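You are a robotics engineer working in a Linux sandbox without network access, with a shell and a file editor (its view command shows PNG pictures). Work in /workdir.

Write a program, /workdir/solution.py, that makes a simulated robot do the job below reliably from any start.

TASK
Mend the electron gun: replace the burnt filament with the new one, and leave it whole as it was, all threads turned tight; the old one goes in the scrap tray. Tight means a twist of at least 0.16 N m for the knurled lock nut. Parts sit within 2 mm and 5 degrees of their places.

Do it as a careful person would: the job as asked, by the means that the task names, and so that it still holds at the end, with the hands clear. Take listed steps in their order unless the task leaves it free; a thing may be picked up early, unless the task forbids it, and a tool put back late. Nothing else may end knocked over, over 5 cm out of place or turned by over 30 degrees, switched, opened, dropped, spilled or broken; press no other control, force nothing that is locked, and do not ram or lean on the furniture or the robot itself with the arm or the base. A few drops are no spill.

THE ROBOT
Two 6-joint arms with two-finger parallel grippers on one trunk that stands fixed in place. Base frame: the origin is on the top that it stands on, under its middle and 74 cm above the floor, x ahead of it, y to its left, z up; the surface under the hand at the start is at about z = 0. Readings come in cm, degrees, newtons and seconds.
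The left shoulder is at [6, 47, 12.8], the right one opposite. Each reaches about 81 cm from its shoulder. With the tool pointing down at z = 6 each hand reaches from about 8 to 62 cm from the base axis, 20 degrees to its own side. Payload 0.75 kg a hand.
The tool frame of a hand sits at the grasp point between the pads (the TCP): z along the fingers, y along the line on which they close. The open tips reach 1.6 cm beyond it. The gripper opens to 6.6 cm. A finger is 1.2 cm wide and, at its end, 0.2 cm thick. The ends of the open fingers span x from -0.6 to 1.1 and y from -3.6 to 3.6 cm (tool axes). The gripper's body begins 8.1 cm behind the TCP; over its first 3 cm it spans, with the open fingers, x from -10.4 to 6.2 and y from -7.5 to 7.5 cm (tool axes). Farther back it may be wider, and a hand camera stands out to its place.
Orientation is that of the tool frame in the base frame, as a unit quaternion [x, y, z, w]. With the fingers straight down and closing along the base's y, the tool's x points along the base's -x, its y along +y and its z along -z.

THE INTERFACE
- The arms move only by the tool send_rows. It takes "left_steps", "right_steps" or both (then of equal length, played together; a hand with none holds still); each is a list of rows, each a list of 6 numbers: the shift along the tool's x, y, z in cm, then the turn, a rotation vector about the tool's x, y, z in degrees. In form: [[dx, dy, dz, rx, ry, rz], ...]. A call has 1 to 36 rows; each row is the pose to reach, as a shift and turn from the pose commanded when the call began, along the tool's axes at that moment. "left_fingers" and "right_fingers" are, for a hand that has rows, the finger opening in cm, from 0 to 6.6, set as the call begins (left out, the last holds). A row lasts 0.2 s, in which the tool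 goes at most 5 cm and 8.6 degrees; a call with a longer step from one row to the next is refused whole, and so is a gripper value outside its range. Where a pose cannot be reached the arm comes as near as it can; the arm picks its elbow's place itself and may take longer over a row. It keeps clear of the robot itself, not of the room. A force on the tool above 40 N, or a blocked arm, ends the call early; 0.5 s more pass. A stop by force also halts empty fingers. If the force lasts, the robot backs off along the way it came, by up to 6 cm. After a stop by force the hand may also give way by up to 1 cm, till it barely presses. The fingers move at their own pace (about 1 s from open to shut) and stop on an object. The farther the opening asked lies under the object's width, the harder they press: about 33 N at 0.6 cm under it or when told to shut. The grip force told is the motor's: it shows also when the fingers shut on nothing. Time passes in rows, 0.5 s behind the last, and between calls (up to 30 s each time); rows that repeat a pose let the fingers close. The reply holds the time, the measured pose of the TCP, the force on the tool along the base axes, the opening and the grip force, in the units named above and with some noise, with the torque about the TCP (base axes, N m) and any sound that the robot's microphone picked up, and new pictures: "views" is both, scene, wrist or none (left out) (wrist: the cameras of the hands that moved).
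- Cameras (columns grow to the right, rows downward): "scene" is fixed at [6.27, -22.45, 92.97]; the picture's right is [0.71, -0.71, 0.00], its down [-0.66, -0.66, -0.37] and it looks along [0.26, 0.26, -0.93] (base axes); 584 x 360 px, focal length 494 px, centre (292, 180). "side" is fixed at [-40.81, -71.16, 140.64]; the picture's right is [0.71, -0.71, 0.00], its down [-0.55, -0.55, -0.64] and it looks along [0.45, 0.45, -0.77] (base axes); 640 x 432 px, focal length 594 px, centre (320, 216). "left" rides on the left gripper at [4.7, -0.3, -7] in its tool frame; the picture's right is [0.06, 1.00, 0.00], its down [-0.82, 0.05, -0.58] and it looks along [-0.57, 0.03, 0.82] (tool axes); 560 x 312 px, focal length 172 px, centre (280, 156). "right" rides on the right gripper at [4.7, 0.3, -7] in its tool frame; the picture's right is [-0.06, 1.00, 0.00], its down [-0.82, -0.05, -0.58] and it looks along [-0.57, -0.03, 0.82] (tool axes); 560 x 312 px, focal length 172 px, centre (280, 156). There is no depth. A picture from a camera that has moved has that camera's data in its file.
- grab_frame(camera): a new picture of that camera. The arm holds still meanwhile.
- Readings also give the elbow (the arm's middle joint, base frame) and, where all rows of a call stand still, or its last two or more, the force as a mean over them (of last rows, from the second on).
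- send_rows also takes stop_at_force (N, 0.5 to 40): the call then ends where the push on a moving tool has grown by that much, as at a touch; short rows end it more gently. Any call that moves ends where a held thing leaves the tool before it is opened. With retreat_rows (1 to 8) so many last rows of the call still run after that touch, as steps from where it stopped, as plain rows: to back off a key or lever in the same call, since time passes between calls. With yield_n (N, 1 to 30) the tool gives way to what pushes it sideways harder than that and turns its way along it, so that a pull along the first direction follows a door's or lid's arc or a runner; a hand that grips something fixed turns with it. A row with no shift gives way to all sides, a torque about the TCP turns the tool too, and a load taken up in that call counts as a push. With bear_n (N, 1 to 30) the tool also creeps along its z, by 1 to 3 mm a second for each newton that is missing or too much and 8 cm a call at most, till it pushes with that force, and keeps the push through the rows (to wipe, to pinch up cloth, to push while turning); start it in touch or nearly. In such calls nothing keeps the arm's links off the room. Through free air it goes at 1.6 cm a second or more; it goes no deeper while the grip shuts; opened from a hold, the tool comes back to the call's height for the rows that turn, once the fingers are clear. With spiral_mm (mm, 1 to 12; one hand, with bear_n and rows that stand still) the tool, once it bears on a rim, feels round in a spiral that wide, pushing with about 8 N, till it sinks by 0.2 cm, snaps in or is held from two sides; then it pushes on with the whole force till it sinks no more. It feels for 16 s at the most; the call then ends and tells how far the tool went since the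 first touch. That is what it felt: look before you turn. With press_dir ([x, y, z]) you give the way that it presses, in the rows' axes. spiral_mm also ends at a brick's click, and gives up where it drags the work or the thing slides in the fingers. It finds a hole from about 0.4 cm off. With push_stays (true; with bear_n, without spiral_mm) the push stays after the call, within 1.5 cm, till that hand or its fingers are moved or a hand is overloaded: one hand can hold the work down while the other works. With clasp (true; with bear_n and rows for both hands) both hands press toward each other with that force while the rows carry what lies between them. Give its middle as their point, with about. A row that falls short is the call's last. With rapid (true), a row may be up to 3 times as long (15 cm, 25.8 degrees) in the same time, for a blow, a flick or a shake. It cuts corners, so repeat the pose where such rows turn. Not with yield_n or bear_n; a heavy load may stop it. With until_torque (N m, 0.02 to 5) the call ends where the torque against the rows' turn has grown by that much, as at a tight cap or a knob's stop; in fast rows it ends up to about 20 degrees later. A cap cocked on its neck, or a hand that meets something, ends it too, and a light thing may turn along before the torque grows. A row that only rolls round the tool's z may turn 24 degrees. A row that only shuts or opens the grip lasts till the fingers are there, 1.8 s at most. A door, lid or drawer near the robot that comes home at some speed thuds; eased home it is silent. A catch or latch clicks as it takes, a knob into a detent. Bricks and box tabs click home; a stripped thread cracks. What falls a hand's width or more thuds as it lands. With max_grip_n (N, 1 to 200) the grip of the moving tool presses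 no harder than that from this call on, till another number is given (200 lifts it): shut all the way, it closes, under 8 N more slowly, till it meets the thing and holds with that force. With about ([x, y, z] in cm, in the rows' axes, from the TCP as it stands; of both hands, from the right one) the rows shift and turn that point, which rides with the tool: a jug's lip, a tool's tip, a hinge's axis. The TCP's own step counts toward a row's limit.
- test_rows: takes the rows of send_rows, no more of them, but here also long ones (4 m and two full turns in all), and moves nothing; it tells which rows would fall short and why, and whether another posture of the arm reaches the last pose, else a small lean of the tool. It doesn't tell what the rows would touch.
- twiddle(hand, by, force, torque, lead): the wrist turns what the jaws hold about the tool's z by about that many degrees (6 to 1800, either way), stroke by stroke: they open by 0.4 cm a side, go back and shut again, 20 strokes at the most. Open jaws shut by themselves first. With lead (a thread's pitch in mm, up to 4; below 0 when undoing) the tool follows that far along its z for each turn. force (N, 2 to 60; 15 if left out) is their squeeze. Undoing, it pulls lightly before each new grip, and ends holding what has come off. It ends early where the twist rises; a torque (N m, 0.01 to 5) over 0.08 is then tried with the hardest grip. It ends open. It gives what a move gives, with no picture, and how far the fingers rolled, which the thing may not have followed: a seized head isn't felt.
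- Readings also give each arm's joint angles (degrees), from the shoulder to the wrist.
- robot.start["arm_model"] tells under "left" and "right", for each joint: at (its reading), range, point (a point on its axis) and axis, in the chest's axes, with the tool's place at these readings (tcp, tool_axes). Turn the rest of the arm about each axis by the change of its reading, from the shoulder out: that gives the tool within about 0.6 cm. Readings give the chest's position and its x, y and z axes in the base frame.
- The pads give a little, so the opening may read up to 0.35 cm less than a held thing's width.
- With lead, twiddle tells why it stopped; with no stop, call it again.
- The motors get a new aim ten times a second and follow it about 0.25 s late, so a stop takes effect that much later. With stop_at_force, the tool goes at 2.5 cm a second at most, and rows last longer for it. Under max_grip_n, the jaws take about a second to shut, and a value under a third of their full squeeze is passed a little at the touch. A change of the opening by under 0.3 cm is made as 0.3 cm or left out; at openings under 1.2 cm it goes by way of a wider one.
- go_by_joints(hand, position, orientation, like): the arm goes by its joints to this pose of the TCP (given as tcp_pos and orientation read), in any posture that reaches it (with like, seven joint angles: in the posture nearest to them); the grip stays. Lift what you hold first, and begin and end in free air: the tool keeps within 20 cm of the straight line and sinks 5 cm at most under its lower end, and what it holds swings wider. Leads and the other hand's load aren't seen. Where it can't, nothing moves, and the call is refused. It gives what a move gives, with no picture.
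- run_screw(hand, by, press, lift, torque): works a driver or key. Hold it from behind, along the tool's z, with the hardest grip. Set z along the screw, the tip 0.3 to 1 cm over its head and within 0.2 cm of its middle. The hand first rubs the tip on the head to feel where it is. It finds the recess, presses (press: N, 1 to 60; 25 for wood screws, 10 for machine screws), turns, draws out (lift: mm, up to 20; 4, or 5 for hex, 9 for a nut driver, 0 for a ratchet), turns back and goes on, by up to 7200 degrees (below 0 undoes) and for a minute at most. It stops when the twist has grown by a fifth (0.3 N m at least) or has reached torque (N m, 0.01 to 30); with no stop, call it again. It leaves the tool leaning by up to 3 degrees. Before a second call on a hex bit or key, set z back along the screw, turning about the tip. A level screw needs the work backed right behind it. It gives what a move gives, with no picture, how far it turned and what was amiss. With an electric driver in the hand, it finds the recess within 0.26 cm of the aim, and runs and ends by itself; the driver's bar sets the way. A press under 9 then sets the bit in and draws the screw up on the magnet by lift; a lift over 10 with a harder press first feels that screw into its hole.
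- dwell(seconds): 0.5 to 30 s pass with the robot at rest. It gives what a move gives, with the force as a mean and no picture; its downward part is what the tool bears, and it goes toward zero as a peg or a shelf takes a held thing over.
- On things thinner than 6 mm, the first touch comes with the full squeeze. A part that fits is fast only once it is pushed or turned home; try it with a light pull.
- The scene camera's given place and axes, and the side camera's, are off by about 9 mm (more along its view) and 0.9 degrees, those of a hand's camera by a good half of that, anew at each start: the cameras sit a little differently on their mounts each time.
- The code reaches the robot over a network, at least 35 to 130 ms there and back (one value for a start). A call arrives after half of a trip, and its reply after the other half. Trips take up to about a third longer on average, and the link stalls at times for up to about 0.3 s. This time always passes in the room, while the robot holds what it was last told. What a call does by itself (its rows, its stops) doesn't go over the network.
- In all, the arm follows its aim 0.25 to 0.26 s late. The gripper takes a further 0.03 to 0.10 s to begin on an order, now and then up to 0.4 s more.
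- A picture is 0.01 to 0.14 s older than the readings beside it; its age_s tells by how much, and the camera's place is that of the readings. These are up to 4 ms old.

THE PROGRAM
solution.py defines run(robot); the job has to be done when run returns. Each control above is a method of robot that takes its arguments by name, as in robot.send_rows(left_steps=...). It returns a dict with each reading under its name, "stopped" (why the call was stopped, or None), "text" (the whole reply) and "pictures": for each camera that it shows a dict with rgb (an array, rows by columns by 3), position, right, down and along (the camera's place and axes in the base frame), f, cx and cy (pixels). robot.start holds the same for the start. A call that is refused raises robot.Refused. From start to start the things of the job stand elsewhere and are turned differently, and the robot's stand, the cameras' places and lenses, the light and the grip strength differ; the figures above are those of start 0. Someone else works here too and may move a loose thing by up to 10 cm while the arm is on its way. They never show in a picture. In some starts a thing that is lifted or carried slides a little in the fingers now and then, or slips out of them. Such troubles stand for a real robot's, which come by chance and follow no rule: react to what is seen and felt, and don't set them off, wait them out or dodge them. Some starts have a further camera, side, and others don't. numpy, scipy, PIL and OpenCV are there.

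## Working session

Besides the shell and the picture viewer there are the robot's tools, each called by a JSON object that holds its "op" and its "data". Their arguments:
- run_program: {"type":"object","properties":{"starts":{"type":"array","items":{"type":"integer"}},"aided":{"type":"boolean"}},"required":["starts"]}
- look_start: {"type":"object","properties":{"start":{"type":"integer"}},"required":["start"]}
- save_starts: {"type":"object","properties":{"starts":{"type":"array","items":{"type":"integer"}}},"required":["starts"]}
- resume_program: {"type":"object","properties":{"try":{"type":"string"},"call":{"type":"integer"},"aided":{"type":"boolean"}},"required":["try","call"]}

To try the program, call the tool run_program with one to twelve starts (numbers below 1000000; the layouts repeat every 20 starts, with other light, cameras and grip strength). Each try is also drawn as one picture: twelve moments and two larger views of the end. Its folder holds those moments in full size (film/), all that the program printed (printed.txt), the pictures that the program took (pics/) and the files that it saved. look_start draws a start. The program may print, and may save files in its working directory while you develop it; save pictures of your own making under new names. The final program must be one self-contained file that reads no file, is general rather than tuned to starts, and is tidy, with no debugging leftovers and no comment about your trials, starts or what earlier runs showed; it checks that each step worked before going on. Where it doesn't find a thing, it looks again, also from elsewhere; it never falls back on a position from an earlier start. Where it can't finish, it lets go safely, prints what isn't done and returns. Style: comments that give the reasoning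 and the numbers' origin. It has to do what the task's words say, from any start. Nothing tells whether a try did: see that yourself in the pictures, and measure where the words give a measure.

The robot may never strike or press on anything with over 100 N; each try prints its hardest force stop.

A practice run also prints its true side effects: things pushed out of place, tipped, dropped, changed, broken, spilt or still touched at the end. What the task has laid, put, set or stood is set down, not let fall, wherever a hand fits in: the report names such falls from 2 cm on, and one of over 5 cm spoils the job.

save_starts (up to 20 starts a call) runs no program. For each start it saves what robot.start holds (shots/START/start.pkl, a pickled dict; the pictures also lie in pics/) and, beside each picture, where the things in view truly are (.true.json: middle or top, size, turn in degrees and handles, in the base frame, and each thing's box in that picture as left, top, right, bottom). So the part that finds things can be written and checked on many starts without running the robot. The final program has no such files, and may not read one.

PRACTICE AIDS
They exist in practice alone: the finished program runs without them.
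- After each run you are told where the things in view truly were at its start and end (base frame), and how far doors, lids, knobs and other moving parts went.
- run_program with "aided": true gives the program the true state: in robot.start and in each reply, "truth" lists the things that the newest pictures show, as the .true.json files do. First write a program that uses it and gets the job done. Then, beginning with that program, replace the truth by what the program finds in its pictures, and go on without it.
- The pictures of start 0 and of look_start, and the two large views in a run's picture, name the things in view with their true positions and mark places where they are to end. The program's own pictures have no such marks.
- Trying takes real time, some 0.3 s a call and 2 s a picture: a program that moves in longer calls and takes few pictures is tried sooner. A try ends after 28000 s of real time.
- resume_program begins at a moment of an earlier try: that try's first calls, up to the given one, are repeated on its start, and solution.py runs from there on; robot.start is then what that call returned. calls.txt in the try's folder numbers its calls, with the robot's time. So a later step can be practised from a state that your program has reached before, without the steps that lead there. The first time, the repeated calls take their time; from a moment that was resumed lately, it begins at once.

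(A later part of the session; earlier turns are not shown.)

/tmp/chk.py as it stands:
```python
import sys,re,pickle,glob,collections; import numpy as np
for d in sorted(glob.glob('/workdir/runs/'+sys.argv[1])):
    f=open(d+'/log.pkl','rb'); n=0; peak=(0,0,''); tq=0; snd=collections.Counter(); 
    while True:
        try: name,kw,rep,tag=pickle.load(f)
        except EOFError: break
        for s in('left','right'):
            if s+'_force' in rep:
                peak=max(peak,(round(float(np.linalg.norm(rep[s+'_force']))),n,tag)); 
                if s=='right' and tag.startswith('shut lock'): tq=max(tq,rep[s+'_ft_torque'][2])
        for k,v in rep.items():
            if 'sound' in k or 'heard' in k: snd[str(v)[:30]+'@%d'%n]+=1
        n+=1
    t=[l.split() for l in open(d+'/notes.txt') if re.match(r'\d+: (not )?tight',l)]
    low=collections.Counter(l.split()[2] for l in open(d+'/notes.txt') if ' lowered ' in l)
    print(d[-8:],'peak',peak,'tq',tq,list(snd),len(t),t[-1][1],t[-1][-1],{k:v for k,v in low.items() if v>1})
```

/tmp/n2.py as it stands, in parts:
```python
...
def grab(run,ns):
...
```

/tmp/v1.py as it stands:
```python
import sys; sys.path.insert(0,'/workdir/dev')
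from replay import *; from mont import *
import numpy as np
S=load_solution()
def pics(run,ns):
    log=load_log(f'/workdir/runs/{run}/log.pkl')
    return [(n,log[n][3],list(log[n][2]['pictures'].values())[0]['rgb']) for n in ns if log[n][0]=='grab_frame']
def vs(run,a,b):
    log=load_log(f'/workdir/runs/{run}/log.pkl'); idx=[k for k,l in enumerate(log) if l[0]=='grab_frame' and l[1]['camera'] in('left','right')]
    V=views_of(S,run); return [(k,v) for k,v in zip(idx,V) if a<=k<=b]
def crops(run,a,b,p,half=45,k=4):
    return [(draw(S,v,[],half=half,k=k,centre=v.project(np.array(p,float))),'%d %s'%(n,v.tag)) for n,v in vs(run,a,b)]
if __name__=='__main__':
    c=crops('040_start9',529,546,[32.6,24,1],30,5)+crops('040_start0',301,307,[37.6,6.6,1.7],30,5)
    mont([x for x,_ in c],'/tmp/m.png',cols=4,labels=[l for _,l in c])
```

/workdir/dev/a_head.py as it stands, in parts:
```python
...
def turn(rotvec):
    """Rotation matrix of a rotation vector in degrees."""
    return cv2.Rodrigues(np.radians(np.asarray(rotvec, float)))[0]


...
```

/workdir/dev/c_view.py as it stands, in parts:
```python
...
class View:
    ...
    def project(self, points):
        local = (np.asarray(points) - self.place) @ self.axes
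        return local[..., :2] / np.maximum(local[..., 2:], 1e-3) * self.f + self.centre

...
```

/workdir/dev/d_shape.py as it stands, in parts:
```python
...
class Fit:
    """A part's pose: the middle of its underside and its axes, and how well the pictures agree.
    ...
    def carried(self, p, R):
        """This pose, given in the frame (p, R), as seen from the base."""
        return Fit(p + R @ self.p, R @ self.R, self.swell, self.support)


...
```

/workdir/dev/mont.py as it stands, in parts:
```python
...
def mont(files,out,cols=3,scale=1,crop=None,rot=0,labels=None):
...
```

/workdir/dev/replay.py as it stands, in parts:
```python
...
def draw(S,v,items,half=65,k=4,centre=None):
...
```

{"op": "run_program", "data": {"starts": [20047,20099,20095,20096,20029,20021,20051,20034,20009,20050,20045,20012]}}

```text
start 20047: the program ran to its end; ended at 1332 s after 679 calls; force stops 0; side effects: none; picture: runs/060_start20047/film.png
truly, at the start (base frame, cm): new filament middle [20.4, 8.1, 1.5], turned -45.0 degrees; dust cap middle [23.0, -0.5, 9.3], turned -90.0 degrees; knurled lock nut middle [23.0, -0.5, 7.3], turned -90.0 degrees; scrap top [36.0, 12.2, 0.4], turned -84.0 degrees; leaflet middle [54.2, 4.1, 13.3], turned -87.0 degrees; filament holder middle [23.3, 16.6, 0.8], turned -122.0 degrees; scrap tray middle [36.0, 12.2, 1.3], turned -84.0 degrees
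truly, at the end (base frame, cm): new filament middle [23.0, -0.5, 7.9], turned -90.0 degrees; centring collar middle [23.0, -0.5, 8.0], turned -89.0 degrees; copper spacer middle [23.0, -0.5, 8.7], turned -88.0 degrees; dust cap middle [22.9, -0.5, 9.3], turned -90.0 degrees; knurled lock nut middle [23.0, -0.5, 7.3], turned -120.0 degrees; burnt filament middle [37.3, 11.9, 1.7], turned -89.0 degrees; scrap top [36.0, 12.2, 0.4], turned -84.0 degrees; filament holder middle [23.3, 16.6, 0.8], turned -122.0 degrees; scrap tray middle [36.0, 12.2, 1.3], turned -84.0 degrees; curing box door middle [45.7, 73.9, 25.2], turned to 0.0 degrees (shut 0.0, open 110.0); curing box middle [35.1, 77.0, 24.5], turned 90.0 degrees
truly, parts that move: curing box door turns from 0 (shut) to 110 (open) degrees: 0 at the start, 0 to 0 on the way, 0 at the end
Hitch: the part left the right hand.
The gun is mended.

start 20099: the program ran to its end; ended at 1759 s after 896 calls; force stops 0; side effects: none; picture: runs/060_start20099/film.png
truly, at the start (base frame, cm): new filament middle [22.1, 5.1, 2.5], turned -36.0 degrees; dust cap middle [18.0, -0.5, 9.3], turned -90.0 degrees; knurled lock nut middle [18.0, -0.5, 7.3], turned -90.0 degrees; scrap top [32.8, 19.6, 0.4], turned -84.0 degrees; leaflet middle [47.9, -12.3, 13.3], turned -81.0 degrees; scrap tray middle [32.8, 19.6, 1.3], turned -84.0 degrees; filament holder middle [17.7, 13.3, 0.8], turned -80.0 degrees; leaflet middle [72.6, 9.5, 13.3], turned 90.0 degrees
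truly, at the end (base frame, cm): new filament middle [18.0, -0.5, 7.9], turned -90.0 degrees; centring collar middle [18.0, -0.5, 8.0], turned -90.0 degrees; copper spacer middle [18.0, -0.5, 8.7], turned -90.0 degrees; dust cap middle [18.0, -0.5, 9.3], turned -91.0 degrees; knurled lock nut middle [18.0, -0.5, 7.3], turned -119.0 degrees; burnt filament middle [32.8, 19.4, 1.9], turned -89.0 degrees; scrap top [32.8, 19.6, 0.4], turned -84.0 degrees; scrap tray middle [32.8, 19.6, 1.3], turned -84.0 degrees; filament holder middle [17.7, 13.3, 0.8], turned -80.0 degrees; leaflet middle [47.9, -12.3, 13.3], turned -81.0 degrees
The gun is mended.

start 20095: the program ran to its end; ended at 1457 s after 745 calls; force stops 0; side effects: none; picture: runs/060_start20095/film.png
truly, at the start (base frame, cm): new filament middle [16.0, 13.2, 1.5], turned -139.0 degrees; dust cap middle [23.0, -0.5, 9.3], turned -90.0 degrees; knurled lock nut middle [23.0, -0.5, 7.3], turned -90.0 degrees; scrap top [34.8, 15.2, 0.4], turned -96.0 degrees; filament holder middle [25.2, 12.6, 0.8], turned -95.0 degrees; scrap tray middle [34.8, 15.2, 1.3], turned -96.0 degrees; leaflet middle [53.7, 10.4, 13.3], turned -94.0 degrees
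truly, at the end (base frame, cm): new filament middle [23.0, -0.5, 7.9], turned -89.0 degrees; centring collar middle [23.0, -0.5, 8.0], turned -89.0 degrees; copper spacer middle [23.0, -0.5, 8.7], turned -89.0 degrees; dust cap middle [23.0, -0.5, 9.3], turned -91.0 degrees; knurled lock nut middle [23.0, -0.5, 7.3], turned -111.0 degrees; burnt filament middle [35.8, 14.8, 1.7], turned -89.0 degrees; scrap top [34.8, 15.2, 0.4], turned -96.0 degrees; filament holder middle [25.2, 12.6, 0.8], turned -95.0 degrees; scrap tray middle [34.8, 15.2, 1.3], turned -96.0 degrees; curing box door middle [45.7, 73.9, 25.2], turned to 0.0 degrees (shut 0.0, open 110.0); curing box middle [35.1, 77.0, 24.5], turned 90.0 degrees
truly, parts that move: curing box door turns from 0 (shut) to 110 (open) degrees: 0 at the start, 0 to 0 on the way, 0 at the end
The gun is mended.

start 20096: the program ran to its end; ended at 1517 s after 734 calls; force stops 0; side effects: none; picture: runs/060_start20096/film.png
truly, at the start (base frame, cm): new filament middle [36.1, 9.7, 1.5], turned -144.0 degrees; dust cap middle [23.0, 4.5, 9.3], turned -90.0 degrees; knurled lock nut middle [23.0, 4.5, 7.3], turned -90.0 degrees; scrap top [37.7, 23.7, 0.4], turned -86.0 degrees; leaflet middle [54.1, -2.7, 13.3], turned -90.0 degrees; filament holder middle [23.5, 24.4, 0.8], turned -121.0 degrees; scrap tray middle [37.7, 23.7, 1.3], turned -86.0 degrees
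truly, at the end (base frame, cm): new filament middle [23.0, 4.5, 7.9], turned -91.0 degrees; centring collar middle [23.0, 4.5, 8.0], turned -90.0 degrees; copper spacer middle [23.0, 4.5, 8.7], turned -90.0 degrees; dust cap middle [23.0, 4.5, 9.2], turned -89.0 degrees; knurled lock nut middle [23.0, 4.5, 7.3], turned 123.0 degrees; burnt filament middle [38.6, 23.3, 1.7], turned -90.0 degrees; scrap top [37.7, 23.7, 0.4], turned -86.0 degrees; filament holder middle [23.5, 24.4, 0.8], turned -121.0 degrees; scrap tray middle [37.7, 23.7, 1.3], turned -86.0 degrees
The gun is mended.

start 20029: the program ran to its end; ended at 2007 s after 972 calls; force stops 0; side effects: none; picture: runs/060_start20029/film.png
truly, at the start (base frame, cm): new filament middle [11.2, 12.9, 1.3], turned -180.0 degrees; dust cap middle [23.0, -0.5, 9.3], turned -90.0 degrees; knurled lock nut middle [23.0, -0.5, 7.3], turned -90.0 degrees; scrap top [34.8, 15.8, 0.4], turned 77.0 degrees; leaflet middle [53.2, -2.8, 13.3], turned -91.0 degrees; filament holder middle [23.1, 20.7, 0.8], turned -106.0 degrees; scrap tray middle [34.8, 15.8, 1.3], turned 77.0 degrees
truly, at the end (base frame, cm): new filament middle [23.0, -0.5, 7.9], turned -88.0 degrees; centring collar middle [23.0, -0.5, 8.0], turned -90.0 degrees; copper spacer middle [23.0, -0.5, 8.7], turned -90.0 degrees; dust cap middle [23.0, -0.5, 9.3], turned -89.0 degrees; knurled lock nut middle [23.0, -0.5, 7.3], turned -114.0 degrees; burnt filament middle [34.9, 15.6, 1.9], turned -89.0 degrees; scrap top [34.8, 15.8, 0.4], turned 77.0 degrees; filament holder middle [23.1, 20.7, 0.8], turned -106.0 degrees; scrap tray middle [34.8, 15.8, 1.3], turned 77.0 degrees
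Hitch: the new filament does not go into its place.
The gun is mended.

start 20021: the program ran to its end; ended at 1348 s after 703 calls; force stops 0; side effects: none; picture: runs/060_start20021/film.png
truly, at the start (base frame, cm): new filament middle [32.3, -2.4, 1.5], turned -5.0 degrees; dust cap middle [23.0, -0.5, 9.3], turned -90.0 degrees; knurled lock nut middle [23.0, -0.5, 7.3], turned -90.0 degrees; scrap top [36.0, 22.6, 0.4], turned -84.0 degrees; filament holder middle [23.1, 17.3, 0.8], turned -82.0 degrees; scrap tray middle [36.0, 22.6, 1.3], turned -84.0 degrees; leaflet middle [53.5, -10.6, 13.3], turned -84.0 degrees
truly, at the end (base frame, cm): new filament middle [23.0, -0.5, 7.9], turned 91.0 degrees; dust cap middle [23.0, -0.4, 9.3], turned -91.0 degrees; knurled lock nut middle [23.0, -0.5, 7.3], turned -139.0 degrees; burnt filament middle [36.0, 22.5, 1.9], turned -89.0 degrees; scrap top [36.0, 22.6, 0.4], turned -84.0 degrees; filament holder middle [23.1, 17.3, 0.8], turned -82.0 degrees; scrap tray middle [36.0, 22.6, 1.3], turned -84.0 degrees; curing box door middle [45.7, 73.9, 25.2], turned to 0.0 degrees (shut 0.0, open 110.0); curing box middle [35.1, 77.0, 24.5], turned 90.0 degrees; leaflet middle [53.5, -10.6, 13.3], turned -84.0 degrees
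truly, parts that move: curing box door turns from 0 (shut) to 110 (open) degrees: 0 at the start, 0 to 0 on the way, 0 at the end
The gun is mended.

start 20051: the program ran to its end; ended at 1339 s after 712 calls; force stops 0; side effects: none; picture: runs/060_start20051/film.png
truly, at the start (base frame, cm): new filament middle [15.7, 14.2, 1.5], turned 75.0 degrees; dust cap middle [23.0, -0.5, 9.3], turned -90.0 degrees; knurled lock nut middle [23.0, -0.5, 7.3], turned -90.0 degrees; scrap top [37.0, 20.2, 0.4], turned -67.0 degrees; scrap tray middle [37.0, 20.2, 1.3], turned -67.0 degrees; leaflet middle [55.5, 1.2, 13.3], turned -87.0 degrees; filament holder middle [25.5, 15.1, 0.8], turned -88.0 degrees; curing box door middle [45.7, 73.9, 25.2], turned to 0.0 degrees (shut 0.0, open 110.0)
truly, at the end (base frame, cm): new filament middle [23.0, -0.5, 7.9], turned 90.0 degrees; centring collar middle [23.0, -0.5, 8.0], turned -85.0 degrees; copper spacer middle [23.0, -0.5, 8.7], turned -85.0 degrees; dust cap middle [23.0, -0.5, 9.3], turned -89.0 degrees; knurled lock nut middle [23.0, -0.5, 7.3], turned -108.0 degrees; burnt filament middle [38.1, 20.0, 1.7], turned -89.0 degrees; scrap top [37.0, 20.2, 0.4], turned -67.0 degrees; filament holder middle [25.5, 15.1, 0.8], turned -88.0 degrees; scrap tray middle [37.0, 20.2, 1.3], turned -67.0 degrees; curing box door middle [45.7, 73.9, 25.2], turned to 0.0 degrees (shut 0.0, open 110.0); curing box middle [35.1, 77.0, 24.5], turned 90.0 degrees
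truly, parts that move: curing box door turns from 0 (shut) to 110 (open) degrees: 0 at the start, 0 to 0 on the way, 0 at the end
The gun is mended.

start 20034: the program ran to its end; ended at 1551 s after 841 calls; force stops 0; side effects: none; picture: runs/060_start20034/film.png
truly, at the start (base frame, cm): new filament middle [21.6, -8.3, 1.3], turned -7.0 degrees; dust cap middle [23.0, -0.5, 9.3], turned -90.0 degrees; knurled lock nut middle [23.0, -0.5, 7.3], turned -90.0 degrees; scrap top [33.9, 20.6, 0.4], turned -92.0 degrees; scrap tray middle [33.9, 20.6, 1.3], turned -92.0 degrees; filament holder middle [18.6, 13.4, 0.8], turned -130.0 degrees; leaflet middle [55.7, -1.6, 13.3], turned -88.0 degrees
truly, at the end (base frame, cm): new filament middle [23.0, -0.5, 7.9], turned 90.0 degrees; dust cap middle [23.0, -0.5, 9.3], turned -87.0 degrees; knurled lock nut middle [23.0, -0.5, 7.3], turned -107.0 degrees; burnt filament middle [33.8, 20.4, 1.9], turned -90.0 degrees; scrap top [33.9, 20.6, 0.4], turned -92.0 degrees; scrap tray middle [33.9, 20.6, 1.3], turned -92.0 degrees; filament holder middle [18.6, 13.4, 0.8], turned -130.0 degrees
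The gun is mended.

start 20009: the program ran to its end; ended at 1991 s after 1105 calls; force stops 0; side effects: none; picture: runs/060_start20009/film.png
truly, at the start (base frame, cm): new filament middle [11.2, 12.9, 1.3], turned -180.0 degrees; dust cap middle [23.0, -0.5, 9.3], turned -90.0 degrees; knurled lock nut middle [23.0, -0.5, 7.3], turned -90.0 degrees; scrap top [34.8, 15.8, 0.4], turned 77.0 degrees; leaflet middle [53.2, -2.8, 13.3], turned -92.0 degrees; scrap tray middle [34.8, 15.8, 1.3], turned 77.0 degrees; filament holder middle [23.1, 20.7, 0.8], turned -106.0 degrees
truly, at the end (base frame, cm): new filament middle [23.0, -0.5, 7.9], turned 90.0 degrees; centring collar middle [23.0, -0.5, 8.0], turned -91.0 degrees; copper spacer middle [23.0, -0.5, 8.7], turned -91.0 degrees; dust cap middle [23.0, -0.5, 9.2], turned -90.0 degrees; knurled lock nut middle [23.0, -0.5, 7.3], turned -121.0 degrees; burnt filament middle [34.7, 15.6, 1.9], turned -89.0 degrees; scrap top [34.8, 15.8, 0.4], turned 77.0 degrees; filament holder middle [23.1, 20.7, 0.8], turned -106.0 degrees; scrap tray middle [34.8, 15.8, 1.3], turned 77.0 degrees
truly, parts that move: curing box door turns from 0 (shut) to 110 (open) degrees: 0 at the start, 0 to 0 on the way, 0 at the end
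Hitch: the new filament does not go into its place.
Hitch: the new filament does not go into its place.
The gun is mended.

start 20050: the program ran to its end; ended at 1362 s after 698 calls; force stops 0; side effects: none; picture: runs/060_start20050/film.png
truly, at the start (base frame, cm): new filament middle [20.3, -0.1, 2.5], turned 96.0 degrees; dust cap middle [23.0, 4.5, 9.3], turned -90.0 degrees; knurled lock nut middle [23.0, 4.5, 7.3], turned -90.0 degrees; scrap top [32.2, 20.9, 0.4], turned -125.0 degrees; scrap tray middle [32.2, 20.9, 1.3], turned -125.0 degrees; filament holder middle [19.3, 22.8, 0.8], turned -88.0 degrees; leaflet middle [55.1, 10.7, 13.3], turned -86.0 degrees
truly, at the end (base frame, cm): new filament middle [23.0, 4.5, 7.9], turned 91.0 degrees; dust cap middle [23.0, 4.5, 9.3], turned -90.0 degrees; knurled lock nut middle [23.0, 4.5, 7.3], turned -109.0 degrees; burnt filament middle [32.4, 20.8, 1.9], turned -90.0 degrees; scrap top [32.3, 20.8, 0.4], turned -125.0 degrees; filament holder middle [19.3, 22.8, 0.8], turned -88.0 degrees; scrap tray middle [32.3, 20.8, 1.3], turned -125.0 degrees
The gun is mended.

start 20045: the program ran to its end; ended at 1609 s after 802 calls; force stops 0; side effects: none; picture: runs/060_start20045/film.png
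truly, at the start (base frame, cm): new filament middle [17.3, -5.2, 1.5], turned -43.0 degrees; dust cap middle [23.0, 4.5, 9.3], turned -90.0 degrees; knurled lock nut middle [23.0, 4.5, 7.3], turned -90.0 degrees; scrap top [12.8, 21.0, 0.4], turned -95.0 degrees; leaflet middle [45.4, 12.3, 13.3], turned -72.0 degrees; filament holder middle [24.5, 21.1, 0.8], turned -102.0 degrees; scrap tray middle [12.8, 21.0, 1.3], turned -95.0 degrees
truly, at the end (base frame, cm): new filament middle [23.0, 4.5, 7.9], turned -90.0 degrees; centring collar middle [22.9, 4.5, 8.0], turned -87.0 degrees; grid cap middle [23.0, 4.5, 8.5], turned -135.0 degrees; dust cap middle [23.0, 4.5, 9.3], turned -77.0 degrees; knurled lock nut middle [23.0, 4.5, 7.3], turned -108.0 degrees; burnt filament middle [13.0, 20.8, 1.9], turned -89.0 degrees; scrap top [12.8, 21.0, 0.4], turned -95.0 degrees; filament holder middle [24.5, 21.1, 0.8], turned -102.0 degrees; scrap tray middle [12.8, 21.0, 1.3], turned -95.0 degrees; leaflet middle [45.4, 12.3, 13.3], turned -72.0 degrees
Hitch: the part left the right hand.
The gun is mended.

start 20012: the program ran to its end; ended at 1442 s after 760 calls; force stops 0; side effects: none; picture: runs/060_start20012/film.png
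truly, at the start (base frame, cm): new filament middle [25.0, -5.5, 2.5], turned 142.0 degrees; dust cap middle [23.0, -0.5, 9.3], turned -90.0 degrees; knurled lock nut middle [23.0, -0.5, 7.3], turned -90.0 degrees; scrap top [35.2, 15.7, 0.4], turned -88.0 degrees; scrap tray middle [35.2, 15.7, 1.3], turned -88.0 degrees; filament holder middle [24.2, 13.2, 0.8], turned -99.0 degrees; leaflet middle [52.1, 1.0, 13.3], turned -91.0 degrees
truly, at the end (base frame, cm): new filament middle [23.0, -0.5, 7.9], turned 90.0 degrees; dust cap middle [23.0, -0.4, 9.3], turned -91.0 degrees; knurled lock nut middle [23.0, -0.5, 7.3], turned -108.0 degrees; burnt filament middle [35.2, 15.6, 1.9], turned -90.0 degrees; scrap top [35.2, 15.7, 0.4], turned -88.0 degrees; filament holder middle [24.2, 13.2, 0.8], turned -99.0 degrees; scrap tray middle [35.2, 15.7, 1.3], turned -88.0 degrees; curing box door middle [45.7, 73.9, 25.2], turned to 0.0 degrees (shut 0.0, open 110.0); curing box middle [35.1, 77.0, 24.5], turned 90.0 degrees
truly, parts that move: curing box door turns from 0 (shut) to 110 (open) degrees: 0 at the start, 0 to 0 on the way, 0 at the end
Hitch: the grid cap has to be seen to first.
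The gun is mended.
```

```bash
cd /workdir && for s in 20009 20029; do echo == $s; sed -n '/== fit the new/,/== fit the collar/p' runs/060_start$s/notes.txt | grep -E "examined|gripped|lowered|HITCH|SLID|hold|target" | sed 's/new filament//' | awk '/hold/{h=$0; sub(/.*hold/,"",h); next} /target/{t=$0; sub(/.*target/,"",t); next} /lowered/{print $1,$4,$5,$11,$12,$13,$14,"H",h,"T",t; next} {print}' | cut -c1-170 | head -42; done; timeout 300 python3 /tmp/chk.py '060_*' | cut -c1-130
```

```text
== 20009
329: examined  [10.62 12.89] [(33, 0.84, 145), 3] p [10.97 13.36  0.65] t33 y-0 s0.84 e145
338: gripped  miss [0.13 -0.12 0.03] w 2.45 in hand [0.27 -0.01 1.65] [-25.81 26.18 -87.59] 0.43 0.89
343: SLID? [-0.02 0.01 -0.00] 0.65 0.89
357: [0.00 0.00] 0.02 0.75] yaw 1 H  [0.35 0.02 1.44] [-28.67 28.12 -85.41] 0.43 0.78 T  [-0.01 0.01 -0.01] 90.44 0.91
371: [0.03 0.00] -0.02 0.90] yaw 1 H  [0.34 0.01 1.44] [-28.57 28.18 -85.73] 0.45 0.63 T  [-0.01 0.02 -0.01] 90.42 0.90
383: [0.00 0.05] -0.04 0.85] yaw 0 H  [0.35 -0.00 1.44] [-28.38 28.66 -86.99] 0.42 0.67 T  [0.01 0.04 -0.01] 90.51 0.90
400: [-0.03 -0.08] -0.03 0.83] yaw -1 H  [0.34 -0.02 1.44] [-28.11 29.09 -88.30] 0.42 0.69 T  [-0.00 0.02 -0.01] 90.35 0.94
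414: [0.10 -0.03] -0.09 0.94] yaw -3 H  [0.34 -0.04 1.44] [-27.44 29.76 -90.83] 0.54 0.76 T  [-0.02 0.03 -0.01] 90.76 0.89
434: [-0.10 0.05] -0.04 0.46] yaw -0 H  [0.37 -0.01 1.44] [-28.33 28.90 -87.56] 0.32 0.82 T  [0.01 0.01 -0.02] 90.54 0.92
448: [0.12 0.03] -0.15 0.92] yaw 0 H  [0.36 -0.00 1.44] [-28.57 28.85 -87.00] 0.27 0.75 T  [0.01 0.03 -0.02] 90.33 0.93
466: [-0.12 -0.03] -0.02 0.47] yaw -0 H  [0.35 -0.01 1.44] [-28.43 29.06 -87.67] 0.26 0.75 T  [-0.02 0.02 -0.01] 90.29 0.91
479: [0.03 -0.12] -0.02 0.88] yaw -1 H  [0.36 -0.02 1.44] [-28.32 29.41 -88.50] 0.22 0.70 T  [-0.00 0.04 -0.01] 90.47 0.91
499: HITCH the  does not go into its place
508: examined  [16.87 14.06] [(33, 0.91, 171), (33, 0.92, 173), 3] p [16.4  13.52  0.7 ] t33 y-45 s0.92 e172
517: gripped  miss [-0.03 -0.14 0.10] w 2.48 in hand [-0.31 -0.01 1.67] [-26.00 -28.35 91.85] 0.34 0.82
522: SLID? [0.01 -0.01 0.00] 0.58 0.82
542: [0.00 0.00] -0.08 0.70] yaw 0 H  [-0.34 -0.03 1.77] [-26.56 -26.21 87.17] 0.34 0.62 T  [0.00 -0.02 -0.00] 90.36 0.58
565: [0.00 0.03] -0.00 0.49] yaw -0 H  [-0.34 -0.03 1.77] [-26.66 -25.79 86.19] 0.41 0.56 T  [-0.02 -0.02 -0.00] 90.43 0.74
581: [-0.03 -0.05] 0.08 0.50] yaw -1 H  [-0.34 -0.04 1.78] [-26.73 -25.64 85.78] 0.42 0.53 T  [-0.03 -0.03 -0.00] 90.43 0.60
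600: [-0.08 0.05] 0.00 0.53] yaw -1 H  [-0.34 -0.03 1.78] [-26.82 -25.53 85.44] 0.44 0.58 T  [-0.01 -0.04 -0.00] 90.56 0.71
603: SLID? [0.00 0.02 0.00] 0.40 0.58
615: [0.10 0.03] 0.00 0.78] yaw 11 H  [-0.30 -0.08 1.79] [-23.51 -28.69 99.59] 0.44 0.65 T  [-0.01 -0.02 -0.00] 90.61 0.47
636: [-0.05 -0.10] -0.07 0.62] yaw 13 H  [-0.31 -0.09 1.78] [-23.46 -29.29 101.06] 0.50 0.80 T  [0.02 -0.02 -0.00] 90.26 0.69
650: [0.03 0.12] 0.03 0.79] yaw 13 H  [-0.31 -0.11 1.78] [-23.49 -29.49 101.54] 0.58 0.66 T  [0.00 -0.04 0.00] 90.48 0.55
665: [0.10 -0.10] -0.06 0.78] yaw 15 H  [-0.30 -0.11 1.78] [-23.13 -30.07 103.52] 0.59 0.73 T  [-0.02 -0.02 -0.00] 90.68 0.57
682: [-0.12 0.05] -0.20 0.61] yaw 14 H  [-0.31 -0.11 1.78] [-23.60 -29.75 102.09] 0.57 0.73 T  [0.02 0.01 -0.00] 90.27 0.57
704: HITCH the  does not go into its place
713: examined  [16.89 14.23] [(0, 0.84, 156), 3] p [17.01 14.07  0.81] t0 y-53 s0.84 e155
719: gripped  miss [-0.01 -0.06 -0.04] w 2.45 in hand [-0.03 0.00 1.64] [-0.65 -0.48 54.16] 0.27 0.94
743: [0.00 0.00] 0.02 0.00] yaw -36 H  [-0.03 0.00 1.64] [-0.70 -0.59 53.55] 0.20 0.90 T  [-0.02 -0.05 -0.01] 90.40 0.54
== 20029
332: examined  [10.68 13.26] [(33, 0.94, 169), 3] p [10.93 13.41  0.65] t33 y-1 s0.94 e169
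341: gripped  miss [0.13 -0.07 0.01] w 2.42 in hand [0.30 -0.01 1.66] [-25.91 26.27 -87.86] 0.35 0.93
346: SLID? [-0.01 0.01 -0.00] 0.65 0.93
368: [0.00 0.00] -0.02 0.46] yaw 1 H  [0.36 0.01 1.48] [-28.55 28.20 -86.03] 0.35 0.66 T  [-0.02 -0.01 0.00] 90.29 0.96
388: [0.03 0.00] -0.14 0.94] yaw -1 H  [0.36 -0.02 1.48] [-28.22 28.91 -87.97] 0.42 0.57 T  [0.01 -0.00 0.01] 90.39 0.94
409: [0.03 0.05] -0.09 0.90] yaw -1 H  [0.36 -0.02 1.48] [-28.23 29.21 -88.47] 0.39 0.63 T  [-0.01 -0.01 -0.00] 90.36 0.96
433: [-0.03 0.00] -0.05 0.50] yaw -2 H  [0.37 -0.03 1.48] [-28.28 29.75 -89.35] 0.22 0.66 T  [-0.03 -0.01 -0.01] 90.31 0.98
455: [0.08 -0.03] -0.07 0.93] yaw -2 H  [0.38 -0.04 1.48] [-28.25 30.08 -89.98] 0.17 0.70 T  [0.01 0.00 0.01] 90.59 0.97
477: [0.05 0.00] -0.03 0.89] yaw -2 H  [0.37 -0.03 1.48] [-28.36 29.76 -89.21] 0.21 0.64 T  [-0.01 -0.03 -0.01] 90.42 0.96
498: [-0.03 0.10] -0.14 0.49] yaw -2 H  [0.37 -0.03 1.48] [-28.35 29.92 -89.51] 0.20 0.64 T  [-0.00 0.01 -0.01] 90.31 0.97
520: [-0.03 -0.12] -0.20 0.94] yaw -2 H  [0.38 -0.03 1.48] [-28.48 29.88 -89.20] 0.16 0.60 T  [-0.02 -0.02 -0.00] 90.39 0.98
542: [0.03 -0.10] -0.19 0.93] yaw -3 H  [0.38 -0.04 1.48] [-28.29 30.23 -90.18] 0.20 0.60 T  [-0.02 -0.00 -0.00] 90.38 0.94
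562: HITCH the  does not go into its place
571: examined  [16.84 14.46] [(33, 0.96, 183), (33, 0.97, 184), 3] p [16.36 13.95  0.68] t33 y-45 s0.97 e183
580: gripped  miss [0.01 0.00 0.08] w 2.44 in hand [-0.21 0.01 1.73] [-27.36 -25.17 81.69] 0.19 0.73
601: [0.00 0.00] 0.05 0.06] yaw -1 H  [-0.22 0.03 1.73] [-26.62 -26.39 85.77] 0.03 0.74 T  [-0.06 -0.05 -0.01] 90.48 0.89
art20009 peak (19, 173, 'shut lock nut') tq 0.66 [] 2 tight 195/0.55 {'new': 19}
art20012 peak (19, 184, 'shut lock nut') tq 0.74 [] 2 tight 182/0.60 {'lock': 2}
art20021 peak (19, 126, 'down dust cap') tq 0.69 [] 2 tight 182/0.54 {}
art20029 peak (18, 584, 'sight new filament') tq 0.51 [] 3 tight 187/0.39 {'new': 10}
art20034 peak (18, 376, 'sight new filament') tq 0.62 [] 2 tight 175/0.47 {'new': 2, 'lock': 2}
art20045 peak (20, 540, 'sight grid cap') tq 0.6 [] 2 tight 178/0.46 {}
art20047 peak (20, 196, 'shut lock nut') tq 0.59 [] 2 tight 189/0.43 {}
art20050 peak (21, 696, 'gun dust cap') tq 0.78 [] 2 tight 181/0.64 {}
art20051 peak (16, 372, 'examine collar with its spacer') tq 0.56 [] 2 tight 181/0.43 {'grid': 2}
art20095 peak (20, 124, 'down dust cap') tq 0.74 [] 2 tight 182/0.61 {'new': 2, 'lock': 2}
art20096 peak (22, 436, 'sight grid cap') tq 0.75 [] 5 tight 279/0.60 {}
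art20099 peak (20, 123, 'down dust cap') tq 0.67 [] 3 tight 196/0.53 {'lock': 5}
```

```bash
cd /workdir && for f in runs/04[0-9]_*/notes.txt runs/050_*/notes.txt runs/060_start20034/notes.txt; do if sed -n '/== fit the new/,/== fit the collar/p' $f | grep -q "examined new.* t3[0-9] "; then sed -n '/== fit the new/,/== fit the collar/p' $f | awk -v n=$(basename $(dirname $f)) '/gripped/{g=$0; sub(/.*in hand/,"",g); split(g,a,"]"); g=a[1]} /: hold/{h=$0; sub(/.*hold/,"",h); next} /lowered/{print n,"G",g,"H",h,"off",$6,$7,"z",$(NF-2)}' | sed 's/_start/ /; s/[][]//g' | tail -2; fi; done | cut -c1-125 | tail -32
cat > /tmp/q1.py <<'EOF'
import sys; sys.path.insert(0,'/tmp')
from n2 import *
V=grab('060_start20009',list(range(336,346))+list(range(515,524))+list(range(601,604))); ims=[];lab=[]
H={338:([0.27,-0.01,1.65],[-25.81,26.18,-87.59]),343:([0.35,0.02,1.44],[-28.67,28.12,-85.41]),517:([-0.31,-0.01,1.67],[-26.00,-28.35,91.85]),522:([-0.34,-0.03,1.77],[-26.56,-26.21,87.17])}
for n,(p,r) in H.items():
    v=V[n]; f=S.Fit(p,S.turn(r)@S.DOWN).carried(v.tcp,v.tool)
    ims.append(draw(S,v,[(S.NEW,f)],half=45,k=4,centre=v.project(f.p)+[0,-8])); lab.append(str(n))
mont(ims,'/tmp/o.png',cols=4,labels=lab)
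EOF
timeout 200 python3 /tmp/q1.py
```

```text
042 29 G  0.24 0.01 1.62 H  0.22 0.01 1.62 -25.73 25.45 -86.99 0.41 0.71 off 0.00 0.00 z 0.35
042 34 G  -0.24 -0.04 1.71 H  -0.23 0.00 1.71 -25.90 -27.72 91.46 0.20 0.64 off 0.00 0.00 z 0.83
042 34 G  -0.24 -0.04 1.71 H  -0.21 -0.01 1.71 -25.25 -28.63 94.61 0.22 0.59 off -0.03 -0.03 z 0.18
044 45 G  -0.23 -0.01 1.71 H  -0.21 -0.04 1.71 -27.06 -25.39 84.15 -0.33 0.68 off -0.03 -0.08 z 0.69
044 45 G  -0.23 -0.01 1.71 H  -0.21 -0.04 1.71 -27.04 -25.55 84.57 -0.37 0.63 off 0.00 -0.10 z 0.08
044 48 G  -0.14 -0.02 1.57 H  -0.13 -0.00 1.57 -25.77 -26.72 88.67 0.15 0.63 off 0.00 0.00 z 0.16
045 103 G  -0.17 -0.00 1.65 H  -0.15 0.01 1.65 -25.07 -26.90 91.06 0.26 0.72 off 0.00 0.00 z 0.04
045 108 G  -0.19 0.04 1.65 H  -0.22 0.05 1.59 -27.91 -24.29 80.10 -0.19 0.69 off -0.05 0.03 z 0.94
045 108 G  -0.19 0.04 1.65 H  -0.22 0.05 1.59 -27.91 -24.00 79.56 -0.24 0.69 off 0.03 -0.08 z 0.36
045 109 G  0.22 0.00 1.70 H  0.20 -0.02 1.70 -25.00 26.29 -89.14 0.28 0.68 off 0.00 0.00 z 0.33
047 114 G  -0.24 -0.05 1.64 H  -0.23 -0.07 1.64 -24.70 -30.37 99.32 0.12 0.67 off 0.00 0.00 z 0.18
048 104 G  -0.18 -0.00 1.47 H  -0.10 -0.02 1.42 -26.03 -25.01 87.17 0.23 0.58 off 0.00 0.00 z 0.21
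048 112 G  -0.12 -0.01 1.62 H  -0.12 0.02 1.62 -25.56 -27.31 90.70 -0.02 0.64 off 0.00 0.00 z 0.10
049 102 G  -0.26 0.04 1.62 H  -0.26 0.01 1.62 -25.93 -26.34 89.11 0.08 0.65 off 0.00 0.00 z 0.69
049 102 G  -0.26 0.04 1.62 H  -0.25 0.01 1.62 -25.90 -26.00 88.36 0.00 0.67 off -0.03 0.00 z 0.10
049 103 G  -0.21 -0.03 1.69 H  -0.19 0.00 1.69 -25.76 -25.83 88.66 0.13 0.72 off 0.00 0.00 z 0.00
049 108 G  -0.30 0.02 1.67 H  -0.17 0.06 1.68 -25.98 -22.55 78.37 0.14 0.69 off 0.00 0.00 z 0.14
049 109 G  0.17 0.01 1.74 H  0.17 -0.01 1.74 -24.87 26.33 -89.30 0.21 0.77 off 0.00 0.00 z 0.30
049 113 G  0.38 0.02 1.51 H  0.37 0.02 1.51 -26.02 24.33 -84.14 -0.05 0.78 off 0.00 0.00 z 0.43
049 114 G  -0.16 -0.01 1.61 H  -0.13 -0.04 1.61 -25.92 -27.83 91.81 0.33 0.61 off 0.00 0.00 z 0.12
049 116 G  -0.23 -0.02 1.63 H  -0.21 -0.04 1.64 -26.61 -26.06 86.65 0.37 0.73 off 0.00 0.00 z 0.02
049 117 G  -0.21 -0.04 1.66 H  -0.20 -0.05 1.66 -26.07 -27.96 92.01 0.30 0.61 off 0.00 0.00 z 0.03
050 141 G  -0.14 0.01 1.58 H  -0.19 0.08 1.68 -25.63 -24.77 85.52 0.60 0.61 off 0.00 0.00 z -0.05
050 143 G  -0.26 -0.01 1.70 H  -0.25 -0.03 1.71 -26.22 -26.18 87.53 0.19 0.59 off 0.00 0.00 z 0.06
050 149 G  0.24 -0.00 1.68 H  0.23 -0.01 1.68 -25.91 25.68 -87.12 0.37 0.62 off 0.00 0.00 z 0.30
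050 151 G  -0.24 -0.04 1.72 H  -0.22 0.00 1.72 -25.80 -26.44 89.30 0.24 0.70 off 0.00 0.00 z 0.74
050 151 G  -0.24 -0.04 1.72 H  -0.23 0.04 1.72 -26.21 -26.01 87.50 0.04 0.75 off 0.00 0.00 z -0.07
060 20034 G  -0.22 -0.01 1.60 H  -0.20 -0.07 1.70 -23.21 -29.26 101.67 0.11 0.68 off 0.00 0.00 z 0.75
060 20034 G  -0.22 -0.01 1.60 H  -0.20 -0.08 1.70 -23.27 -29.41 102.11 -0.02 0.81 off 0.03 0.03 z 0.21
```

View /tmp/o.png

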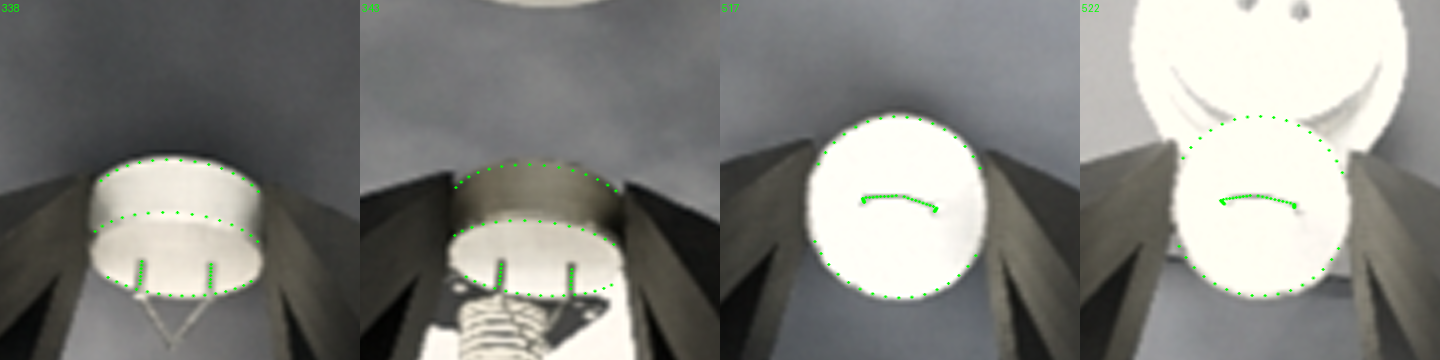

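```bash
cd /workdir && for s in 20096 20099 20029 20012; do echo == $s; sed -n '/== fit the lock/,/== fit the dust/p' runs/060_start$s/notes.txt | grep -E "tight|lowered|HITCH|target|centre|on gun" | awk '/centre/{printf "%s:%s ",$3,$9; c=1; next} {if(c)print ""; c=0; print}' | cut -c1-230; done
```

```text
== 20096
484: target [0.03 0.02 0.00] 89.43 0.89
515: lowered lock nut off [0.00 0.00] miss [-0.01 0.01] 4 [0.04 -0.01 -0.02] yaw -0
548: not tight 0.13 62/-0.01 167/0.00 272/-0.01 332/0.00 436/0.04 541/0.02 601/0.01 705/-0.02 810/0.01 871/-0.01 975/-0.01 1080/0.02 1141/0.01 1245/0.00 1270/0.00
90:0.22 90:0.15 -0:0.22 -0:0.07 
580: not tight 0.15 105/0.00 210/0.00 259/0.29 261/0.00 262/0.00 262/0.03 263/-0.02
90:0.29 90:0.17 90:-0.13 -0:0.12 
611: not tight 0.15 104/0.01 210/0.00 259/0.26 260/0.02 261/-0.04 262/-0.04 263/0.02
90:-0.11 -0:0.03 
634: not tight 0.14 105/0.01 209/-0.01 260/-0.06
647: tight 0.15 105/0.01 210/0.00 269/-0.04 278/-0.21 278/0.05 278/0.32 279/0.60
655: on gun? lock nut [-0.04 0.01 0.01] 0.00 -0.01 0.75 True [(0, 0.75), (0, 0.75), (0, 0.77)]
== 20099
501: target [0.10 -0.08 -0.00] 89.68 1.00
531: lowered lock nut off [0.00 0.00] miss [0.00 -0.06] 8 [0.02 -0.13 0.42] yaw 0
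534: target [0.08 -0.16 0.00] 89.68 0.76
565: lowered lock nut off [0.00 0.03] miss [0.06 -0.05] 8 [0.09 -0.06 0.42] yaw 0
568: target [0.11 -0.19 -0.00] 89.68 0.87
598: lowered lock nut off [-0.03 0.05] miss [-0.08 -0.03] 8 [-0.03 -0.05 0.39] yaw 0
601: target [0.09 -0.20 -0.00] 89.68 0.87
626: lowered lock nut off [0.03 0.08] miss [-0.02 0.02] 1 [0.06 0.01 0.39] yaw 0
629: target [0.14 -0.13 -0.00] 89.68 0.96
664: lowered lock nut off [0.05 0.03] miss [0.01 0.03] 8 [-0.12 0.12 -0.02] yaw 0
696: not tight 0.14 61/0.01 165/0.00 270/-0.01 331/-0.01 436/-0.03 541/0.01 601/-0.04 706/-0.01 810/0.02 871/0.03 976/-0.04 1081/-0.02 1141/0.04 1245/-0.07 1270/0.02
90:-0.02 -0:0.36 -0:0.43 -0:0.16 -0:-0.36 -0:-0.49 -0:0.65 -0:0.72 -0:0.28 -0:0.27 -0:-0.70 -0:-0.65 -0:0.79 -0:0.76 -0:0.47 -0:-0.75 -0:-0.69 90:-0.08 
768: not tight 0.15 104/0.02 209/-0.01 260/0.01
90:0.08 -0:-0.45 -0:-0.63 -0:-0.44 -0:-0.42 -0:0.73 -0:0.75 -0:-0.19 -0:-0.26 -0:-0.25 -0:-0.14 90:-0.04 
822: tight 0.14 104/0.00 195/-0.60 195/-0.22 195/0.08 195/0.30 196/0.34 196/0.53
830: on gun? lock nut [0.01 -0.00 0.02] 0.00 -0.02 0.76 True [(0, 0.76), (0, 0.76), (1, 0.76)]
== 20029
739: target [0.11 0.08 -0.00] 90.39 0.65
770: lowered lock nut off [0.00 0.00] miss [-0.03 0.01] 4 [-0.07 -0.05 -0.03] yaw 0
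801: not tight 0.15 63/0.00 167/0.02 272/-0.02 332/0.00 437/0.01 542/0.00 601/0.00 706/0.01 811/0.02 871/0.01 975/0.03 1080/-0.01 1141/-0.02 1245/0.02 1270/-0.07
90:0.48 90:0.44 90:-0.40 90:-0.36 90:-0.13 -0:0.27 -0:0.06 
840: not tight 0.14 105/-0.02 210/0.02 260/-0.01
90:-0.09 -0:0.27 -0:0.23 -0:0.16 -0:0.18 -0:-0.07 90:-0.02 
880: tight 0.12 105/-0.01 186/-0.26 186/-0.12 186/0.02 187/0.14 187/0.39
888: on gun? lock nut [-0.05 0.01 0.10] 0.00 0.13 0.78 True [(0, 0.78), (0, 0.78), (0, 0.78)]
== 20012
505: target [0.16 -0.08 -0.00] 89.96 0.80
526: lowered lock nut off [0.00 0.00] miss [-0.01 -0.00] 4 [0.05 -0.01 1.20] yaw -0
529: target [0.10 -0.07 0.00] 89.96 0.35
529: HITCH the grid cap has to be seen to first
557: on gun? grid cap [0.21 -0.10 0.02] 0.00 0.12 0.86 True [(0, 0.86), (0, 0.82), (0, 0.87)]
576: target [0.19 -0.09 -0.00] 89.96 0.73
605: lowered lock nut off [0.00 0.00] miss [-0.02 -0.01] 2 [-0.15 0.08 -0.05] yaw -0
636: not tight 0.14 62/0.01 166/-0.03 271/-0.01 332/0.00 436/-0.01 542/-0.01 601/0.02 705/0.04 810/0.01 870/0.02 975/0.02 1080/-0.08 1140/0.02 1244/0.00 1270/-0.01
90:0.18 90:0.19 90:0.10 -0:0.33 -0:0.31 -0:-0.29 -0:-0.27 -0:0.06 90:0.21 90:0.13 
686: tight 0.14 105/-0.01 181/-0.23 181/-0.02 182/-0.04 182/0.27 182/0.60
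694: on gun? lock nut [-0.01 -0.02 0.10] 0.00 0.11 0.71 True [(0, 0.71), (0, 0.71), (1, 0.76)]
```

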